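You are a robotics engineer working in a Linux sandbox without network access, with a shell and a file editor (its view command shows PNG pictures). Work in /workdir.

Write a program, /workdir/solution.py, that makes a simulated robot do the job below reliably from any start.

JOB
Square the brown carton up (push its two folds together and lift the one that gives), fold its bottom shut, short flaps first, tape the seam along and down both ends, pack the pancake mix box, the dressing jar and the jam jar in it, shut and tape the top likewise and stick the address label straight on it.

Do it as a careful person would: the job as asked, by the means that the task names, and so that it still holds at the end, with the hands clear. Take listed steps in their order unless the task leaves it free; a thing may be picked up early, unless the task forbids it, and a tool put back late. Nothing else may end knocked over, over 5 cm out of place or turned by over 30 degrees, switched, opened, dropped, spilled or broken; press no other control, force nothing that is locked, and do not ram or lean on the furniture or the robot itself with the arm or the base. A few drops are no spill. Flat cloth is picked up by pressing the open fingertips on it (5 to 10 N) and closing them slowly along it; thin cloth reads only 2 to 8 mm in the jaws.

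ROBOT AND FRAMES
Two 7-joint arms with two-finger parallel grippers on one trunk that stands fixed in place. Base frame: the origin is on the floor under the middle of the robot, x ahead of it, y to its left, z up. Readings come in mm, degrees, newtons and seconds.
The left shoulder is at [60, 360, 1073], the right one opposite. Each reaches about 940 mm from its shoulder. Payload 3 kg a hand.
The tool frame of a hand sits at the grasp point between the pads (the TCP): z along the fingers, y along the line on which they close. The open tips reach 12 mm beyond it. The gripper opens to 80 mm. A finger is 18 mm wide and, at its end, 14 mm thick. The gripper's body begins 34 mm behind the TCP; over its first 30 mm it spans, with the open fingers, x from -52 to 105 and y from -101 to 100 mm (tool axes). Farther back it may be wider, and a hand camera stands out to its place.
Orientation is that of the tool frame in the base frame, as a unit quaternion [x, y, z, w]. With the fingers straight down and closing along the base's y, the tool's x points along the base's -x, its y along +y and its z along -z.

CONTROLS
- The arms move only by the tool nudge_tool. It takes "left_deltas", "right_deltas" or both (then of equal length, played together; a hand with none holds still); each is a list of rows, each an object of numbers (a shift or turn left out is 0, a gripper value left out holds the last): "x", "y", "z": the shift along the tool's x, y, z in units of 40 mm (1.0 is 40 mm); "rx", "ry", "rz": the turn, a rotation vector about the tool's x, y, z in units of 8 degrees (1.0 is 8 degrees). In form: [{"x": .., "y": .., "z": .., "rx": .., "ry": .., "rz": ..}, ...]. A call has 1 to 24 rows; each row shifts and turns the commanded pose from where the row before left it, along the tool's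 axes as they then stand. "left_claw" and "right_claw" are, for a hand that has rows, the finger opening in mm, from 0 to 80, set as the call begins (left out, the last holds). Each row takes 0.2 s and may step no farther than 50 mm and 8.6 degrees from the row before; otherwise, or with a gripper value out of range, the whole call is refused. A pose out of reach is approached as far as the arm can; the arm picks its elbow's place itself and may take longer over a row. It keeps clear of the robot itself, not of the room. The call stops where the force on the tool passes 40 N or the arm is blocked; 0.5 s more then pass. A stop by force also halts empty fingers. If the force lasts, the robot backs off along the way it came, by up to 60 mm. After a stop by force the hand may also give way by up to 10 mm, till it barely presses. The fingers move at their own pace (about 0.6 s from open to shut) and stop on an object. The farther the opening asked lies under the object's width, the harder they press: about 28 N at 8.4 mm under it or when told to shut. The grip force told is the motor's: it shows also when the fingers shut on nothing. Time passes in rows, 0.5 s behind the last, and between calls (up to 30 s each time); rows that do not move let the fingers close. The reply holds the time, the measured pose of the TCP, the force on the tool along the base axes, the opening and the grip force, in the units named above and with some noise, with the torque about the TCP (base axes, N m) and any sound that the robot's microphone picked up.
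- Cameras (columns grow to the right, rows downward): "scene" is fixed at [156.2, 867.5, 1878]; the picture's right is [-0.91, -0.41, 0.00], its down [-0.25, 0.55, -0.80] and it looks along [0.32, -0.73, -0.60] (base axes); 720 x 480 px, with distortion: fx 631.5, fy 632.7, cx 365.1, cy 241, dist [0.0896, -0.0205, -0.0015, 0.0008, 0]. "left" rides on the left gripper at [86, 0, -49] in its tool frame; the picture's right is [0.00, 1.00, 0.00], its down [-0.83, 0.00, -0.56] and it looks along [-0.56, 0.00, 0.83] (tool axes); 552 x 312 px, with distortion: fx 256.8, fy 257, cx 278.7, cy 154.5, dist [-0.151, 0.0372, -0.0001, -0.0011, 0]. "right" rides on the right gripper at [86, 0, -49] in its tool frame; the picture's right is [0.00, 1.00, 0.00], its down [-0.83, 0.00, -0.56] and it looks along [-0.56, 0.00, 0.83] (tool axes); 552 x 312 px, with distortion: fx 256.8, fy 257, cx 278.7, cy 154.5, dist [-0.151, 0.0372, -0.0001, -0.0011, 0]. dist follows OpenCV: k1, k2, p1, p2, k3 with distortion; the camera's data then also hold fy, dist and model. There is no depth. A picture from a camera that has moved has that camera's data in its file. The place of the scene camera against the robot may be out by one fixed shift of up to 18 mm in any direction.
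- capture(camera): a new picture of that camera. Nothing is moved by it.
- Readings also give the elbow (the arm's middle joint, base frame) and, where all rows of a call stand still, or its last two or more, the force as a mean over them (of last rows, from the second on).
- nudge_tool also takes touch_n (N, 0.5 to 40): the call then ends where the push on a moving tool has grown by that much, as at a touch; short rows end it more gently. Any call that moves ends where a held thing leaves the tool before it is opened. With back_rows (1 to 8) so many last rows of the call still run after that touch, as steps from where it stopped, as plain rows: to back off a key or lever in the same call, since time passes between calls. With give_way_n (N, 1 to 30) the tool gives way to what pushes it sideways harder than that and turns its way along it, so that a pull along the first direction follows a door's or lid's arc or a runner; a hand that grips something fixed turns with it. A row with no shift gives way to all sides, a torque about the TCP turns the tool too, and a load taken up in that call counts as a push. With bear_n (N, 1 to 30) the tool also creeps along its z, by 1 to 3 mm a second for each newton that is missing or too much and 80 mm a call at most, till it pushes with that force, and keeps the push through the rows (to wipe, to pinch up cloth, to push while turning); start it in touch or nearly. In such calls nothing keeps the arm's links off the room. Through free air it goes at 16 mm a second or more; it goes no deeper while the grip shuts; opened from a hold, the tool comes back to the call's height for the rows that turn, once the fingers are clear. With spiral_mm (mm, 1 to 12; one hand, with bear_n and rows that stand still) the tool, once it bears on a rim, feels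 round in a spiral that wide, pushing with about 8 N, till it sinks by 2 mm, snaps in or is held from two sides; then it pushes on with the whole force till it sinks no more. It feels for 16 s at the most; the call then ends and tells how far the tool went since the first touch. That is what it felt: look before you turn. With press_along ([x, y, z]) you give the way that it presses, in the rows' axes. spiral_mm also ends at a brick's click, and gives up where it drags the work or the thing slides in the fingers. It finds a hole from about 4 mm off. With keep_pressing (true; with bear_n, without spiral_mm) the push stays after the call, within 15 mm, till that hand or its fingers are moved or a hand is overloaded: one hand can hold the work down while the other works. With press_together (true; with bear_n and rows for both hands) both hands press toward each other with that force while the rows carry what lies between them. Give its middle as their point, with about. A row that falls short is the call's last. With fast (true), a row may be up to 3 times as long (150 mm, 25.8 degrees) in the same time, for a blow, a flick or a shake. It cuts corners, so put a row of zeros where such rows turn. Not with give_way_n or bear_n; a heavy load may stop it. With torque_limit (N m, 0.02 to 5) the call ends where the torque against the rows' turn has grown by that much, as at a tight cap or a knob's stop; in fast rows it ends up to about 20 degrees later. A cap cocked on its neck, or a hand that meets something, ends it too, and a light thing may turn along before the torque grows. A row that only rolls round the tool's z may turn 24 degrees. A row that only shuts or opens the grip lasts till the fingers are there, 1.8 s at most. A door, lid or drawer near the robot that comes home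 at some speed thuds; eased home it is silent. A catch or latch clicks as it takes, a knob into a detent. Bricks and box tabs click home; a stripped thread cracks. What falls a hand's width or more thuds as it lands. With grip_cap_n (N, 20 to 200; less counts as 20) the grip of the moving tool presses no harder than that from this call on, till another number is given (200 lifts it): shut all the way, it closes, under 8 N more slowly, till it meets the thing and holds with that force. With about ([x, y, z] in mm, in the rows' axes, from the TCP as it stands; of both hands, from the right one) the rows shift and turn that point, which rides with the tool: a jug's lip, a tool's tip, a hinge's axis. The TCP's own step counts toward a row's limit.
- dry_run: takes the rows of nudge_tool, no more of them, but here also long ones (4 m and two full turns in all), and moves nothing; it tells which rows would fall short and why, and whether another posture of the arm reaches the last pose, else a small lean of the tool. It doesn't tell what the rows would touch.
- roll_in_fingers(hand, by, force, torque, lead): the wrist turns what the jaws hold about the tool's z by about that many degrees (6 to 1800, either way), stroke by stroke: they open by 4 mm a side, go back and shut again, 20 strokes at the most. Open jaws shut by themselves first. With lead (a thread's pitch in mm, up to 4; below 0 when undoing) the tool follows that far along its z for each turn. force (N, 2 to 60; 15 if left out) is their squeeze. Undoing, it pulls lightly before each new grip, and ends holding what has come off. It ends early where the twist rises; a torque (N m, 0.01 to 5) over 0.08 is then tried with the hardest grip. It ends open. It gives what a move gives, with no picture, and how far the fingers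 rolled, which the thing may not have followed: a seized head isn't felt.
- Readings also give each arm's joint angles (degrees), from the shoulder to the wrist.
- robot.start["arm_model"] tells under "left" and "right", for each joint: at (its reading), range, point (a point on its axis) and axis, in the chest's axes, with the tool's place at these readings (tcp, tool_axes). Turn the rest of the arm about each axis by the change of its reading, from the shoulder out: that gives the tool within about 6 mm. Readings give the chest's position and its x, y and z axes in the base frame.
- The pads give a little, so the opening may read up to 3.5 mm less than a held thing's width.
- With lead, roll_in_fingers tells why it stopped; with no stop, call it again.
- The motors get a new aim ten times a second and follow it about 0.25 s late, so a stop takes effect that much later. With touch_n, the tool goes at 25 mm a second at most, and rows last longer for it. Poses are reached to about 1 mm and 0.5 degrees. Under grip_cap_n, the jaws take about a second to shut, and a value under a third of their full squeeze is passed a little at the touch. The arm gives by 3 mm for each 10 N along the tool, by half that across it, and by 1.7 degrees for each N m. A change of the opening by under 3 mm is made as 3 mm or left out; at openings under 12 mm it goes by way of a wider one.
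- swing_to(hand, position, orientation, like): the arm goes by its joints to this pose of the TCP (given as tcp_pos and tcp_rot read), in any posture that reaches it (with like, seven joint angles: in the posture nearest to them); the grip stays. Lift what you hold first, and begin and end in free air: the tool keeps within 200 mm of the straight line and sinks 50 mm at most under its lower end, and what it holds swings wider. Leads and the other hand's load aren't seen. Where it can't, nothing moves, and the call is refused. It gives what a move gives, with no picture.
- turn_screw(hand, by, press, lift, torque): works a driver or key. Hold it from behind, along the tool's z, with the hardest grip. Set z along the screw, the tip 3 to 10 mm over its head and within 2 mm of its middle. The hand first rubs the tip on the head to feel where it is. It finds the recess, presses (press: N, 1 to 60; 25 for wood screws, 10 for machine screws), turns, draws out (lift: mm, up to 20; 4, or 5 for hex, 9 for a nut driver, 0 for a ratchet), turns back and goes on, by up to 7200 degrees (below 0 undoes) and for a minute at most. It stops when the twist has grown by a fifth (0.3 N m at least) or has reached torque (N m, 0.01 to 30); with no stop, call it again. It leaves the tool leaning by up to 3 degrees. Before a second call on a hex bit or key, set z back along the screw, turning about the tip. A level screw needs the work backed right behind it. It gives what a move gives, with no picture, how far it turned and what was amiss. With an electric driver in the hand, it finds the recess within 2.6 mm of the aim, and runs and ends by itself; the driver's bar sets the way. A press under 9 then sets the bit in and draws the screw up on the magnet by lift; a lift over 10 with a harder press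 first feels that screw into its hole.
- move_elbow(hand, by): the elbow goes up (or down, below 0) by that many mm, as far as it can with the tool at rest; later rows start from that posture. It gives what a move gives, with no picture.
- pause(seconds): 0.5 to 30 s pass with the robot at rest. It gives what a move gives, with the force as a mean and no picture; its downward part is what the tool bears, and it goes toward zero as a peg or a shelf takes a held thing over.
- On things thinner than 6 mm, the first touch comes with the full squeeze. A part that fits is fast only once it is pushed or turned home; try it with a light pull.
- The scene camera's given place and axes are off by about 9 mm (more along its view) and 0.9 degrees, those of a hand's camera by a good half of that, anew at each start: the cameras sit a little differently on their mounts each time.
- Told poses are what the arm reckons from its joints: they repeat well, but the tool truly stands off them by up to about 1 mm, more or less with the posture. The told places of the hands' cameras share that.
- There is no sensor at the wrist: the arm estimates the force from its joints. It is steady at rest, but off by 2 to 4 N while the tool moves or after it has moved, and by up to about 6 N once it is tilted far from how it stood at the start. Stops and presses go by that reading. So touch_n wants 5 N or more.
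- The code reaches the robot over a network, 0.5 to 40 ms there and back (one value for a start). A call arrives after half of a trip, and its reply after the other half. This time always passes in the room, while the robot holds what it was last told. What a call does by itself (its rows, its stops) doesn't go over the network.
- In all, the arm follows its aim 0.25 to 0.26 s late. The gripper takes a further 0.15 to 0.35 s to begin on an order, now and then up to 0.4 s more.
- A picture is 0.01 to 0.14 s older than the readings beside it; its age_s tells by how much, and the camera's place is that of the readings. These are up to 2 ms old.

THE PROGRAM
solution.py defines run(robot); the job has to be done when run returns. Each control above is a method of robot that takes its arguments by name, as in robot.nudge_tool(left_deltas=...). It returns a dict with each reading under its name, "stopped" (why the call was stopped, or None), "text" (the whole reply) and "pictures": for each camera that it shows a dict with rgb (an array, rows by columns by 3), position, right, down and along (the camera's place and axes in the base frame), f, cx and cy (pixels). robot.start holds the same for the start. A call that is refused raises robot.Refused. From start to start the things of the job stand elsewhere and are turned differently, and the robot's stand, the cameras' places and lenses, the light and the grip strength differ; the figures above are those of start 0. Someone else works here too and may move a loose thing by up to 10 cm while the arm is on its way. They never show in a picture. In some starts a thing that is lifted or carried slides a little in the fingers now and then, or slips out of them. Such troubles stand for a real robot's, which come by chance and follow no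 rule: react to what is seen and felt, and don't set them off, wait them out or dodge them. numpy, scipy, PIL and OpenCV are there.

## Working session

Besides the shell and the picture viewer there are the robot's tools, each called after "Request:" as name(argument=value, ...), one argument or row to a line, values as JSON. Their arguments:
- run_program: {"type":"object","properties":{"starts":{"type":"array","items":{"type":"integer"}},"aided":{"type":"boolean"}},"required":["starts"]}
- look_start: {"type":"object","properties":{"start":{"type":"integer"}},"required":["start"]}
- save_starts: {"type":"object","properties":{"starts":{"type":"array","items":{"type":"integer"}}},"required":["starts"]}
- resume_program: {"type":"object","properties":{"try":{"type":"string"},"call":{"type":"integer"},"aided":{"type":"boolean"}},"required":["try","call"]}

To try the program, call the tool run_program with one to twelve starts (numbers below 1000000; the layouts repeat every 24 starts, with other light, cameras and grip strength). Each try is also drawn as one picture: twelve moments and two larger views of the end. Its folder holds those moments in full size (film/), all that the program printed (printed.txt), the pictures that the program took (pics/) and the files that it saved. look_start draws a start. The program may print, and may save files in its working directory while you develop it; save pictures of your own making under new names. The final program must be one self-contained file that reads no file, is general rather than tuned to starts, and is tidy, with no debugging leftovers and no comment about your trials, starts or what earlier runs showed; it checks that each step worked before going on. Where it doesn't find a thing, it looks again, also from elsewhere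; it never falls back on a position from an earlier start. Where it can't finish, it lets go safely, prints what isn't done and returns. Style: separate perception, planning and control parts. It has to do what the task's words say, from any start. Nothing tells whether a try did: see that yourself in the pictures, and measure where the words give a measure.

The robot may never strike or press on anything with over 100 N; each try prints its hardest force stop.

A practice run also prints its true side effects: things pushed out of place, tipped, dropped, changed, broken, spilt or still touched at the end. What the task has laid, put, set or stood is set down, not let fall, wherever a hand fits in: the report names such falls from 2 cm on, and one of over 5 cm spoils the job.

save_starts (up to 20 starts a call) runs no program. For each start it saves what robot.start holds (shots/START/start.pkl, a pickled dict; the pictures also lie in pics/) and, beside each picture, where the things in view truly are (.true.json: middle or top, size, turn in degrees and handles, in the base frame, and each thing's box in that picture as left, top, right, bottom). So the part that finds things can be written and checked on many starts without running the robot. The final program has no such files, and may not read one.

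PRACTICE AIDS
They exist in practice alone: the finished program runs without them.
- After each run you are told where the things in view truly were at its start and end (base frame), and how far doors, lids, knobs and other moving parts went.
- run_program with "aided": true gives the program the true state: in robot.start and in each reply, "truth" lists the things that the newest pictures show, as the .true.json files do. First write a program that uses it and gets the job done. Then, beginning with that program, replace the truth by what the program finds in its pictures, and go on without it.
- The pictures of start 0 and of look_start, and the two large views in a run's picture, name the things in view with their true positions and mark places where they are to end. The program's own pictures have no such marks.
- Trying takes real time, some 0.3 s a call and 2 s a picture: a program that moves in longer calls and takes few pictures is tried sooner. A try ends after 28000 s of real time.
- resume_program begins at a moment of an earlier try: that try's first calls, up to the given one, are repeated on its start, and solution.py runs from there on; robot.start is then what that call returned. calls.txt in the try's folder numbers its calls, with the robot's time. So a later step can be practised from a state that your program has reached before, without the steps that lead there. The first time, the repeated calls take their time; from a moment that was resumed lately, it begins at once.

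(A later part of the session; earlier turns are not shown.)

```bash
cd /workdir; wc -l src/*.py dev/*.py; cat tmp/mk2.sh; cat tmp/fk.sh
```

```text
   202 src/10_geometry.py
   109 src/15_things.py
   224 src/20_pictures.py
   263 src/25_eyes.py
   234 src/30_arms.py
   309 src/40_plans.py
   286 src/45_choices.py
   179 src/50_body.py
   635 src/60_job.py
   186 dev/base.py
    92 dev/box.py
    20 dev/cam.py
    46 dev/dims.py
   152 dev/fake.py
   111 dev/harness.py
    48 dev/kin.py
    13 dev/plot.py
    62 dev/see.py
  3171 total
#!/bin/bash
cd /workdir; cat src/*.py dev/harness.py > solution.py; cat >> solution.py; python3 -m py_compile solution.py
#!/bin/bash
cd /workdir; export OMP_NUM_THREADS=1
L=(${@:-0 1 2 3 5 7 8 9 10 11 12 14 15 16 17 18 19 20 21 22 23}); n=${#L[@]}; h=$((n/2))
python3 dev/fake.py -q ${L[@]:0:$h} > tmp/f1.txt 2>&1 & python3 dev/fake.py -q ${L[@]:$h} > tmp/f2.txt 2>&1; wait
cat tmp/f1.txt tmp/f2.txt | cut -c1-220
```

```bash
cd /workdir; cat src/60_job.py
```

```text
# =============================================================================================
# Control: the job
# =============================================================================================

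TRIES = 3


def expect(condition, complaint):
    if not condition:
        raise Trouble(complaint)


def possible(action):
    try:
        action()
    except Trouble:
        return False
    return True


class Job:
    """The steps of the job.  Each looks first, does what is left to do, and checks what came of it."""

    def __init__(self, robot):
        self.body = Body(robot)
        self.room = Room()
        self.mover = Mover(self.body, self.room)
        self.planner = Planner(self.mover.arms, self.room)
        self.eyes = Eyes(self.room)
        self.taken = {}                 # for a hand: what it holds, and where that was taken from with which grasp
        self.holding = False            # whether the left hand holds the flaps shut
        self.gun_home = None
        self.poor_strips = 0            # strips of tape on the seam at hand that have not stuck everywhere
        self.labelled = False
        self.surveys = itertools.count()

    def steps(self):
        return [('find the things', self.survey), ('square the carton up', self.square_up), ('stand it on its top', self.stand_up),
                ('shut and tape its bottom', self.close), ('put the tape gun aside', self.return_gun), ('turn the carton over', self.turn_over),
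                ('open its top out', self.open_out), ('pack the goods', self.pack), ('raise the top flaps', self.gather),
                ('shut and tape its top', self.close), ('put the tape gun back', self.return_gun), ('stick the label on', self.label)]

    def attempt(self, step):
        """Tries a step till it works.  Returns None, or what stood against it."""
        for _ in range(TRIES):
            try:
                return step()
            except Trouble as trouble:
                complaint = str(trouble)
                note('trouble', trouble)
                self.let_go()
                if self.taken:
                    break
        return complaint

    # ---- looking

    def picture(self, hand='right'):
        """A picture, with the balls of the robot that may hide things in it."""
        picture, (middles, radii) = self.body.picture(hand), self.mover.other_arm(hand)
        fingers = finger_balls(self.body.opening(hand))
        fingers[:, :3] = self.body.pose(hand).outer(fingers[:, :3])
        return dict(picture, hand=hand, hiding=np.vstack([np.column_stack([middles[0], radii]), fingers]))

    def views(self, target, distance, slant, azimuth=None):
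        """Pictures of a target from one place after another."""
        self.park('left')
        azimuth = bearing(self.planner.out_from('right', target)) if azimuth is None else azimuth
        for aside, slanting, farther in OTHER_VIEWS:
            pose = viewpoint(target, azimuth + aside, slant + slanting, distance + farther)
            if possible(lambda: self.mover.reach('right', [pose], claw=80)):
                yield self.picture()

    def find(self, name):
        place = self.room.places[name]
        for picture in self.views(place.p + 50 * Z, 290, 8 if self.room.carton.holds(place) else 28):
            if self.eyes.locate(name, picture):
                return self.room.places[name]
        raise Trouble('the %s is not to be seen' % name)

    def inspect(self, expected=None, *others):
        """Looks at the carton, which should be as expected, or else like one of the others.  A lying tube is looked into."""
        carton = self.room.carton = expected or self.room.carton
        top = max(solid.corners()[:, 2].max() for solid in carton.solids())
        pictures = []
        for picture in (self.views(carton.pose.at(0, 0, 70), 350, 48, carton.floor().yaw) if carton.lies() and carton.skew > 10
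                        else self.views(carton.pose.at_height(top - 30).p, 330, 20)):
            pictures = pictures[-1:] + [picture]
            if self.eyes.inspect(pictures, others):
                return self.room.carton
        raise Trouble('the carton is not to be seen')

    def approach(self, name, plan, claw):
        """Takes a hand to the start of the path that plan makes for a thing, till the thing is seen to be still there.

        Returns the hand, its path, and how the thing lies off from where the path was made for."""
        places, hidden = self.room.places, False
        for _ in range(4):
            (hand, path), before = plan(), places[name]
            self.park(OTHER[hand])
            self.mover.reach(hand, path, (name, CARTON) if self.room.carton.holds(path[-1]) else (name,), claw)
            seen = self.eyes.locate(name, self.picture(hand))
            if (seen or hidden) and places[name].distance_to(before) < 16 and places[name].angle_to(before) < 10:
                places[name] = places[name] if hand == 'right' else before
                return hand, path, places[name] @ before.inverse()
            hidden = self.find(name).distance_to(before) < 5 and not seen
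        raise Trouble('the %s does not stay where it was seen' % name)

    def survey(self):
        """Looks round till all things are found, then from all sides to learn how the camera sits."""
        pictures, again = [], next(self.surveys)
        self.room.places.clear()
        self.park('left')

        def look(target, azimuth, slant, distance):
            if possible(lambda: self.mover.reach('right', [viewpoint(target, azimuth + 14 * again, slant - 8 * again, distance)])):
                pictures.append(self.picture())
        for count, (ahead, aside, azimuth) in enumerate(SURVEY_VIEWS, 1):
            look((self.room.places.get(TABLE) or BEFORE_ROBOT).at(ahead, aside, 0), azimuth, 35, 480)
            if count >= 3 and self.eyes.survey(pictures):
                break
        else:
            raise Trouble('not all things are to be seen')
        for azimuth, slant, distance in CALIBRATING_VIEWS:
            look(self.room.carton.pose.p, azimuth, slant, distance)
        self.eyes.calibrate(pictures)

    # ---- getting clear

    def park(self, hand):
        if self.body.aim[hand].distance_to(PARKS[hand]) > 60 and not (hand == 'left' and self.holding):
            expect(self.mover.park(hand), 'the %s hand finds no way back' % hand)

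    def take(self, hand, name, grasp, width, claw):
        """Comes down on a thing, grips it and lifts it a little."""
        body = self.body
        body.go(hand, grasp.raised(35), step=20)
        expect(not body.go(hand, grasp, step=5, touch_n=10), 'the fingers met something beside the %s' % name)
        expect(abs(body.grip(hand, claw) - width) < 5, 'the %s is not in the fingers' % name)
        self.taken[hand] = name, self.room.places.pop(name), grasp, width
        self.mover.loads[hand] = load_balls(name, self.taken[hand][1].inverse() @ grasp)
        body.go(hand, grasp.raised(14), step=5)

    def release(self, hand, height):
        """Opens a hand; what it held is taken to be under it, at this height."""
        name, place, grasp, width = self.taken.pop(hand)
        place = self.body.pose(hand) @ grasp.inverse() @ place
        self.room.places[name] = Pose.upright(place.p, place.yaw).at_height(height)
        self.mover.loads[hand] = NO_LOAD
        self.body.grip(hand, max(width + 14, 50))

    def set_down(self, hand, pose):
        name, place, grasp, _ = self.taken[hand]
        self.body.go(hand, pose.at_height(min(self.body.aim[hand].p[2], pose.p[2] + 30)), step=20)
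        expect(self.body.go(hand, pose.raised(-9), step=2, touch_n=8), 'there is nothing under the %s' % name)
        self.release(hand, (pose @ grasp.inverse() @ place).p[2])

    def put_back(self, hand):
        _, place, grasp, width = self.taken[hand]
        if abs(self.body.opening(hand) - width) < 8:
            if self.body.aim[hand].distance_to(grasp) > 20:
                self.mover.reach(hand, [grasp.raised(100), grasp], (*self.room.places, CARTON), step=25)
            self.set_down(hand, grasp)
        else:
            self.release(hand, place.p[2])
        self.body.go(hand, self.body.aim[hand].raised(90), step=20)

    def let_go(self):
        """Puts back what the hands hold and takes them clear."""
        body = self.body
        self.holding = False
        body.rest()
        for hand in ('right', 'left'):
            pose = body.aim[hand]
            if hand not in self.taken and pose.p[2] < PARKS[hand].p[2] - 30:
                possible(lambda: body.go(hand, pose.backed(30).raised(15), pose.backed(30).raised(90), claw=max(30, body.opening(hand)), step=10))
            elif hand in self.taken and pose.distance_to(self.taken[hand][2]) > 20:
                possible(lambda: body.go(hand, pose.at_height(min(pose.p[2] + 130, max(pose.p[2], PARKS[hand].p[2]))), step=10))
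        for hand in sorted(HANDS, key=lambda hand: hand in self.taken):
            if hand not in self.taken or possible(lambda: self.put_back(hand)):
                possible(lambda: self.park(hand))

    # ---- the goods

    def loose_goods(self):
        return [name for name in GOODS if name in self.room.places and not self.room.carton.holds(self.room.places[name])]

    def carry(self, name, plan):
        """Takes a good and sets it down at the end of the path that plan makes.  If it slips, it is taken again."""
        body, width = self.body, PANCAKE_SIZE[1] if name == PANCAKE else 2 * JAR_RADIUS
        self.find(name)
        for _ in range(TRIES):
            hand, path, change = self.approach(name, plan, 76)
            try:
                self.take(hand, name, change @ path[1], width, width - 12)
                body.go(hand, *path[2:-1], step=25, swivel=6)
                expect(abs(body.opening(hand) - width) < 5, 'the %s has slipped out of the fingers' % name)
                self.set_down(hand, path[-1])
            except Trouble as trouble:
                note('trouble', trouble)
                self.let_go()
                if name in self.room.places and not self.room.carton.holds(self.find(name)):
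                    continue
                return
            body.go(hand, body.aim[hand].at_height(max(pose.p[2] for pose in path)), step=25)
            return
        raise Trouble('the %s cannot be carried' % name)

    def shift(self, wanted, plan, space):
        """Shifts one of the wanted goods as plan says, or else one that is in the hands' way."""
        planner, places = self.planner, self.room.places
        others = sorted(set(self.loose_goods()) - {wanted[0]}, key=lambda name: places[name].distance_to(places[wanted[0]]))
        choices = [(name, functools.partial(plan, name)) for name in wanted]
        choices += [(name, functools.partial(planner.freeing, name, wanted[0], space)) for name in others]
        for name, choice in choices:
            if possible(choice):
                return self.carry(name, choice)
        raise Trouble('the %s cannot be shifted' % wanted[0])

    def clear(self, space):
        """Sets aside the goods that stand in the working space."""
        planner, places = self.planner, self.room.places
        for _ in range(8):
            wanted = [name for name in self.loose_goods() if planner.in_way(name, places[name], space)]
            if not wanted:
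                return
            self.shift(sorted(wanted, key=lambda name: -places[name].p[1]), lambda name: planner.clearing(name, space), space)
        raise Trouble('the goods do not get out of the way')

    def pack(self):
        planner = self.planner
        for name in self.loose_goods():
            self.inspect()
            for _ in range(4):
                if not possible(lambda: planner.packing(name)):
                    self.shift([name], lambda name: planner.fetching(name, NO_LOAD), NO_LOAD)
            self.carry(name, lambda: planner.packing(name))
            expect(self.room.carton.holds(self.find(name)), 'the %s is not in the carton' % name)
        for name in GOODS:
            del self.room.places[name]

    # ---- the carton

    def make_room(self):
        """Slides the flat carton to where both hands get at its folds, and clears the table round it."""
        body, planner = self.body, self.planner
        for _ in range(4):
            floor = self.room.carton.floor()
            goal = floor if planner.fold_room(floor) >= 4 else planner.fold_start()
            self.clear(planner.working_space(goal))
            if goal is not floor:
                path = riding(flat_press(floor, 3), [floor, floor.toward(goal, 1.05)])
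                self.mover.reach('right', [path[0].raised(60)] + path, (CARTON,), 80)
                body.go('right', path[0].raised(8), step=15)
                body.go('right', path[0], step=2)
                body.go('right', path[1], step=5, swivel=1)
                body.go('right', path[1].raised(60))
            if self.inspect(Carton.lying(goal, 2)).floor().distance_to(floor) < 5 and goal is floor:
                return
        raise Trouble('the flat carton does not slide')

    def lift_fold(self):
        """Both hands push the folds together and raise the right one, till the walls stand square."""
        body, carton, goal = self.body, self.room.carton, self.planner.fold_goal()
        approach, lift = fold_approach(carton.floor(), carton.skew), fold_lift(carton.floor(), goal, carton.skew)
        after = {'left': fold_release(goal), 'right': fold_arc(goal, 90, 133)}
        for hand in ('right', 'left'):
            self.mover.reach(hand, approach[hand] + lift[hand] + after[hand], (CARTON,), 30)
        self.room.carton = carton.sheared(45)
        body.move({hand: path[1:2] for hand, path in approach.items()}, step=20)
        body.move({hand: path[2:] for hand, path in approach.items()}, step=4)
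        body.move({hand: path[:1] for hand, path in lift.items()}, step=2)
        expect(carton.skew > 10 or all(body.force(hand) @ goal.y * SIDES[hand] > 5 for hand in HANDS), 'the fingers have missed the folds')
        body.move(lift, step=5, swivel=2)
        self.room.carton = Carton.lying(goal, 90)
        expect(body.force('right')[2] > 4, 'the fold has not come up')
        body.go('left', *after['left'][:2], step=3)
        body.go('left', *after['left'][2:])

    def square_up(self):
        """The creases are bent well past square, since they spring back."""
        body = self.body
        if self.room.carton.skew > 10:
            self.inspect()
        if self.room.carton.skew < 10:
            self.make_room()
        if self.room.carton.skew < 75:
            self.lift_fold()
        else:
            touch = fold_arc(self.room.carton.floor(), self.room.carton.skew, 133)
            self.mover.reach('right', [touch[0].raised(60)] + touch, (CARTON,), 30)
            body.go('right', touch[0].raised(10), step=10)
        floor = self.room.carton.floor()
        body.go('right', *fold_arc(floor, self.room.carton.skew, 133), step=4)
< truncated lines 295-340 >
...RTON)
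            self.mover.reach('right', path, (CARTON,), 30)
            body.go('right', path[1], step=8)
            expect(1 < body.grip('right', 0) < 7, 'the flap is not in the fingers')
            body.go('right', *path[2:], step=5, swivel=2)
            body.grip('right', 30)
            body.go('right', path[-1].backed(50))
            self.inspect(carton.changed(pose=goal))

    def fold_short_flaps(self):
        for wall in (FAR, NEAR):
            if self.room.carton.upper[wall] < 35:
                above, fold, leaving = short_folding(self.room.carton, wall)
                self.ride_flap(above, fold)
                self.body.go('right', *leaving, step=8)
                expect(self.inspect(self.room.carton.with_flap(wall, 55)).upper[wall] > 35, 'a short flap has not folded')

    def fold_left_flap(self):
        """The right hand holds the short flaps down till the left flap lies over them."""
        body, mover, carton = self.body, self.mover, self.room.carton
        (hold, _), first = short_hold(carton, 90), carton.upper[LEFT]
        if first < 35:
            self.park('right')
            mover.reach('right', [hold.raised(90), hold], (CARTON,), 80)
            body.go('right', hold.raised(65))
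            for pose, opening in (short_hold(carton, angle) for angle in (54, 60, 66, 73, 81, 90)):
                body.go('right', pose, claw=opening, step=4)
            self.room.carton = carton.with_flap(FAR, 90).with_flap(NEAR, 90)
        fold, rest = long_folding(carton, 'left', first, max(38, first)), long_folding(carton, 'left', max(38, first), 85)
        above = [fold[0].raised(20).moved(carton.pose.y * 60), fold[0].raised(20), fold[0].raised(9)]
        mover.reach('left', above + fold, (CARTON,), 0, later=rest + [seam_press(carton), side_press(carton)])
        self.press_along('left', above[1:], fold)
        if first < 35:
            body.go('right', hold.backed(25), step=5)
            body.go('right', hold.backed(150))
        body.go('left', *rest, step=5)
        self.room.carton = self.room.carton.with_flap(LEFT, 85)

    def fold_long_flaps(self):
        """The flaps shut together, so that neither comes down on the other's fingertips.  The left hand ends astride the seam."""
        self.fold_left_flap()
        body, carton = self.body, self.room.carton
        fold, together = long_folding(carton, 'right', carton.upper[RIGHT], 55), {hand: long_folding(carton, hand, 55, 90) for hand in HANDS}
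        above = [fold[0].raised(40), fold[0].raised(9)]
        self.mover.reach('right', above + fold + together['right'], (CARTON,), 0)
        self.press_along('right', above, fold)
        body.go('left', *long_folding(carton, 'left', 85, 55), step=5)
        body.move(together, step=5)
        body.go('left', seam_press(carton), claw=30, step=3, swivel=4)
        body.go('right', together['right'][-1].raised(12), step=4)
        body.go('right', together['right'][-1].backed(110))
        self.holding = True
        expect(self.inspect(carton.changed(upper=SHUT, skew=np.clip(carton.skew, 87.8, 92.2))).upper == SHUT, 'the flaps are not shut')

    def hold_seam(self):
        press = seam_press(self.room.carton)
        self.park('right')
        self.mover.reach('left', [press.raised(70), press], (CARTON,), 30, later=[side_press(self.room.carton)])
        self.press_along('left', [press.raised(18)], [press] * 2)
        self.holding = True

    def close(self):
        self.stage_gun()
        carton = self.room.carton
        if self.inspect(carton, carton.changed(upper=SPRUNG, taped=False)).upper == SHUT:
            self.hold_seam()
        else:
            self.centre()
            self.fold_short_flaps()
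            self.centre()
            self.fold_long_flaps()
        self.tape()

    def tip(self):
        """Both hands squeeze the carton between its long walls and give it a quarter turn."""
        body, carton, site = self.body, self.room.carton, self.planner.site()
        down, inward, turning, outward, up = parts = quarter_turn(carton, site)
        self.mover.reach_both({hand: [pose for paths in parts for pose in paths[hand]] for hand in HANDS}, (CARTON,), {'left': 0, 'right': 80})
        body.move(down, step=20)
        body.move(inward, step=2)
        expect((body.force('left') - body.force('right')) @ carton.pose.y > 14, 'the fingers have missed the walls')
        body.move(turning, step=7, swivel=3)
        body.move(outward, step=3)
        body.move(up)
        self.inspect(tipped(carton, site), carton)

    def turn_over(self):
        carton = self.room.carton
        self.inspect(carton, *([] if carton.lower == SHUT else [tipped(carton, self.planner.site())]))
        for _ in range(4):
            if self.room.carton.lower != SHUT:
                self.clear(self.planner.working_space())
                self.tip()
        expect(self.room.carton.lower == SHUT, 'the carton does not turn over')

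    def push_flaps(self, above, pairs):
        """Both hands come down beside two opposite flaps and push them at once, so that the carton stays put."""
        paths = by_hand(pairs)
        self.mover.reach_both({hand: [path[0].raised(above)] + path for hand, path in paths.items()}, (CARTON,),
                              dict.fromkeys(HANDS, 50))
        self.body.move(paths, step=8)
        self.body.move({hand: [path[-1].raised(above)] for hand, path in paths.items()})

    def open_out(self):
        """Sets the goods ready, then bends the long flaps far out to let the hand in."""
        planner = self.planner
        self.centre()
        space = planner.working_space()
        for name in GOODS * 2:
            place, fetch = self.room.places[name], functools.partial(planner.fetching, space=space)
            if not planner.takeable(name, place, 6) or not planner.packable(name, place, 4) and possible(lambda: fetch(name)):
                self.shift([name], fetch, space)
        self.clear(space)
        self.inspect()
        self.centre()
        carton = self.room.carton
        self.push_flaps(50, [long_spread(carton, angle) for angle in np.r_[span(14, -135, 10), -135, -135, span(-120, -30, 15)]])
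        carton = self.inspect(carton.with_flap(LEFT, -68).with_flap(RIGHT, -68))
        expect(max(carton.upper[LEFT], carton.upper[RIGHT]) < -55, 'the long flaps are not open wide')

    def gather(self):
        carton = self.inspect()
        first = min(carton.upper[LEFT], carton.upper[RIGHT]) - 12
        pairs = [long_gather(carton, angle) for angle in np.r_[span(first, 18, 10), span(8, -22, 10)]]
        beside = {hand: pose.moved(carton.pose.y * SIDES[hand] * 22) for hand, pose in pairs[0].items()}
        self.push_flaps(70, [beside] + pairs)
        carton = self.inspect(carton.with_flap(LEFT, -6).with_flap(RIGHT, -6))
        expect(min(carton.upper[LEFT], carton.upper[RIGHT]) > -18, 'the long flaps have not come up')

    # ---- taping

    def slide_gun(self, way):
        """Slides the gun by its knob along the way, or a part of it.  Where the knob is out of reach, the fingertips press on the roll."""
        body, start = self.body, self.room.places[GUN]
        path, pinched = self.planner.gun_dragging(way)
        self.park('left')
        self.mover.reach('right', path, (GUN,), 50 if pinched else 18)
        if self.eyes.locate(GUN, self.picture()) and self.room.places[GUN].distance_to(start) > 12:
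            return
        self.gun_home = self.gun_home or start
        self.press_along('right', path[1:2], [path[2]] * 2)
        if not pinched or abs(body.grip('right', KNOB_WIDTH - 9) - KNOB_WIDTH) < 4:
            body.go('right', *path[3:-1], step=6 if pinched else 3, swivel=3)
            self.room.places[GUN] = path[-2] @ path[2].inverse() @ start
        else:
            note('knob', body.opening('right'))
        if pinched:
            body.grip('right', 50)
        body.go('right', body.aim['right'].raised(50), step=15)

    def stage_gun(self):
        """Slides the gun to where its handle can be taken."""
        for _ in range(7):
            if self.planner.grip_room(self.find(GUN)) >= 0:
                return
            self.slide_gun(self.planner.gun_fetching())
        raise Trouble('the tape gun does not come within reach')

    def take_gun(self):
        places = self.room.places
        self.stage_gun()
        self.approach(GUN, lambda: ('right', [(places[GUN] @ GUN_HOLD).raised(by) for by in (90, 0, 110)]), 50)
        self.gun_home, grip = self.gun_home or places[GUN], places[GUN] @ GUN_HOLD
        self.take('right', GUN, grip, HANDLE_WIDTH, 0)
        self.body.go('right', grip.raised(100), step=20)

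    def return_gun(self):
        places = self.room.places
        for count in range(7):
            if self.find(GUN).distance_to(self.gun_home) < 20 + 3 * count and places[GUN].angle_to(self.gun_home) < 12 + 1.5 * count:
                return
            self.slide_gun(self.planner.gun_slide(self.gun_home) or between(places[GUN], self.gun_home))
        raise Trouble('the tape gun does not go back to its place')

    def roll_tape(self, far, top, near):
        """Runs the roller over the carton.  Returns how often tape was heard to rip off the roll on each stretch."""
        body, carton, rips = self.body, self.room.carton, []
        ahead, aside = carton.pose.x, side_press(carton)
        body.sounds.clear()
        self.press_along('right', [far[0].moved(ahead * 20), far[0].moved(ahead * 12)], far, step=3)
        rips.append(body.sounds.count('rip'))
        snap(self, 'far')
        body.go('right', *top[:5], step=4)
        body.go('left', body.aim['left'].raised(19), step=5)
        body.go('left', body.aim['left'].moved(carton.pose.y * 40 + Z * 30), aside.raised(39), claw=40)
        self.press_along('left', [aside.raised(18)], [aside] * 2)
        body.go('right', *top[5:], step=5, swivel=2)
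        rips.append(body.sounds.count('rip') - sum(rips))
        snap(self, 'top')
        body.go('right', *near, step=3, swivel=3)
        return rips + [body.sounds.count('rip') - sum(rips)]

    def cut_tape(self, cut):
        body, box = self.body, self.room.carton.pose
        body.sounds.clear()
        body.go('right', *cut, step=6, swivel=3)
        for ahead in range(8, 26, 2):
            if 'snap' in body.sounds:
                break
            body.go('right', cut[-1].moved(box.x * ahead), step=2)
        note('cut', (ahead, body.sounds))
        body.go('right', cut[-1].moved(-box.x * 25), step=5)
        body.go('right', cut[-1].moved(-box.x * 25 - box.y * 170).at_height(1080), step=20)
        expect('snap' in body.sounds, 'the tape is not cut')

    def tape(self):
        """Lays one strip.  After a strip that has not stuck everywhere, the next is pressed on harder."""
        body, lid = self.body, self.room.carton.lid()
        self.take_gun()
        far, top, near, cut = taping(lid)
        start = far[0].moved(lid.x * 20)
        self.mover.reach('right', [start.raised(100), start] + far + top[:5], (CARTON,), step=25, later=top[5:] + near + cut)
        sunk = self.eyes.gun_sinking(self.picture())
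        note('sunk', sunk)
        expect(abs(body.opening('right') - HANDLE_WIDTH) < 5 and sunk < 16, 'the tape gun has slipped in the fingers')
        *tracks, cut = taping(lid, max(0, sunk - 1), 2.5 * self.poor_strips)
        rips = self.roll_tape(*tracks)
        carton = self.room.carton = self.room.carton.changed(taped=True)
        note('rips', rips)
        snap(self, 'near')
        self.cut_tape(cut)
        body.go('left', body.aim['left'].moved(lid.y * 30 + Z * 60))
        self.holding = False
        self.park('left')
        self.put_back('right')
        self.poor_strips = 0 if rips[0] >= 3 and rips[2] >= 2 and sum(rips) >= 16 else self.poor_strips + 1
        expect(not self.poor_strips and self.inspect(carton, carton.changed(upper=SPRUNG, taped=False)).taped, 'the tape has not stuck all along the seam and down both ends')

    # ---- labelling

    def label_path(self):
        """The peeling path, with the camera on a side that also suits the laying."""
        feeder, lid = self.room.places[FEEDER], self.room.carton.lid()
        arm, solids = self.mover.arms['right'], self.room.solids(FEEDER, CARTON)
        camera = max((-1, 1), key=lambda camera: min(arm.best_rating(path, solids, finger_balls(0))
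                                                     for path in (label_peeling(feeder, camera), label_laying(lid, camera))))
        return 'right', label_peeling(feeder, camera)

    def find_label(self):
        """Where the label lies on the lid, in the lid's frame; or None."""
        lid = self.inspect().lid()
        for picture in itertools.islice(self.views(lid.p, 260, 15), 3):
            place = self.eyes.seek_label(picture)
            if place:
                return lid.inverse() @ place
        return None

    def lay_label(self):
        body, lid = self.body, self.room.carton.lid()
        self.find(FEEDER)
        _, peel, change = self.approach(FEEDER, self.label_path, 50)
        path = label_laying(lid, np.sign(peel[0].x @ self.room.places[FEEDER].y))
        body.go('right', change @ peel[1], step=5)
        body.grip('right', 0)
        body.go('right', *(change @ pose for pose in peel[2:]), step=5)
        self.mover.loads['right'] = LABEL_BALLS
        try:
            self.mover.reach('right', path, (CARTON,), step=15)
        finally:
            self.mover.loads['right'] = NO_LOAD
        snap(self, 'over')
        body.go('right', *path[1:], step=4)
        body.go('right', path[-1].raised(4), claw=12)
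        body.rest(1)
        body.go('right', path[-1].raised(4).backed(40), step=3)
        body.go('right', path[-1].raised(70).backed(40))

    def press_label(self):
        lid, stops = self.room.carton.lid(), span(48, -48, 16)
        self.mover.reach('right', [label_dab(lid, stops[0], -50), label_dab(lid, stops[-1], 0)], (CARTON,), 24)
        for along in stops:
            self.press_along('right', [label_dab(lid, along, -8)], [label_dab(lid, along, depth) for depth in (5, 5, -8)])
        self.body.go('right', label_dab(lid, stops[-1], -80))

    def label(self):
        self.inspect()
        if not self.labelled:
            self.lay_label()
            self.labelled = True
        self.press_label()
        place = self.find_label()
        note('label', place and (place.p, place.yaw))
        self.labelled = place is not None
        expect(self.labelled, 'the label is not on the carton')
        expect(abs(wrap(place.yaw, 180)) < 10, 'the label is askew')


def run(robot):
    job = Job(robot)
    steps = job.steps()
    for done, (_, step) in enumerate(steps):
        complaint = job.attempt(step)
        if complaint:
            print('Stopped because %s.  Not done: %s.' % (complaint, '; '.join(task for task, _ in steps[done:])))
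            return
    job.let_go()
```

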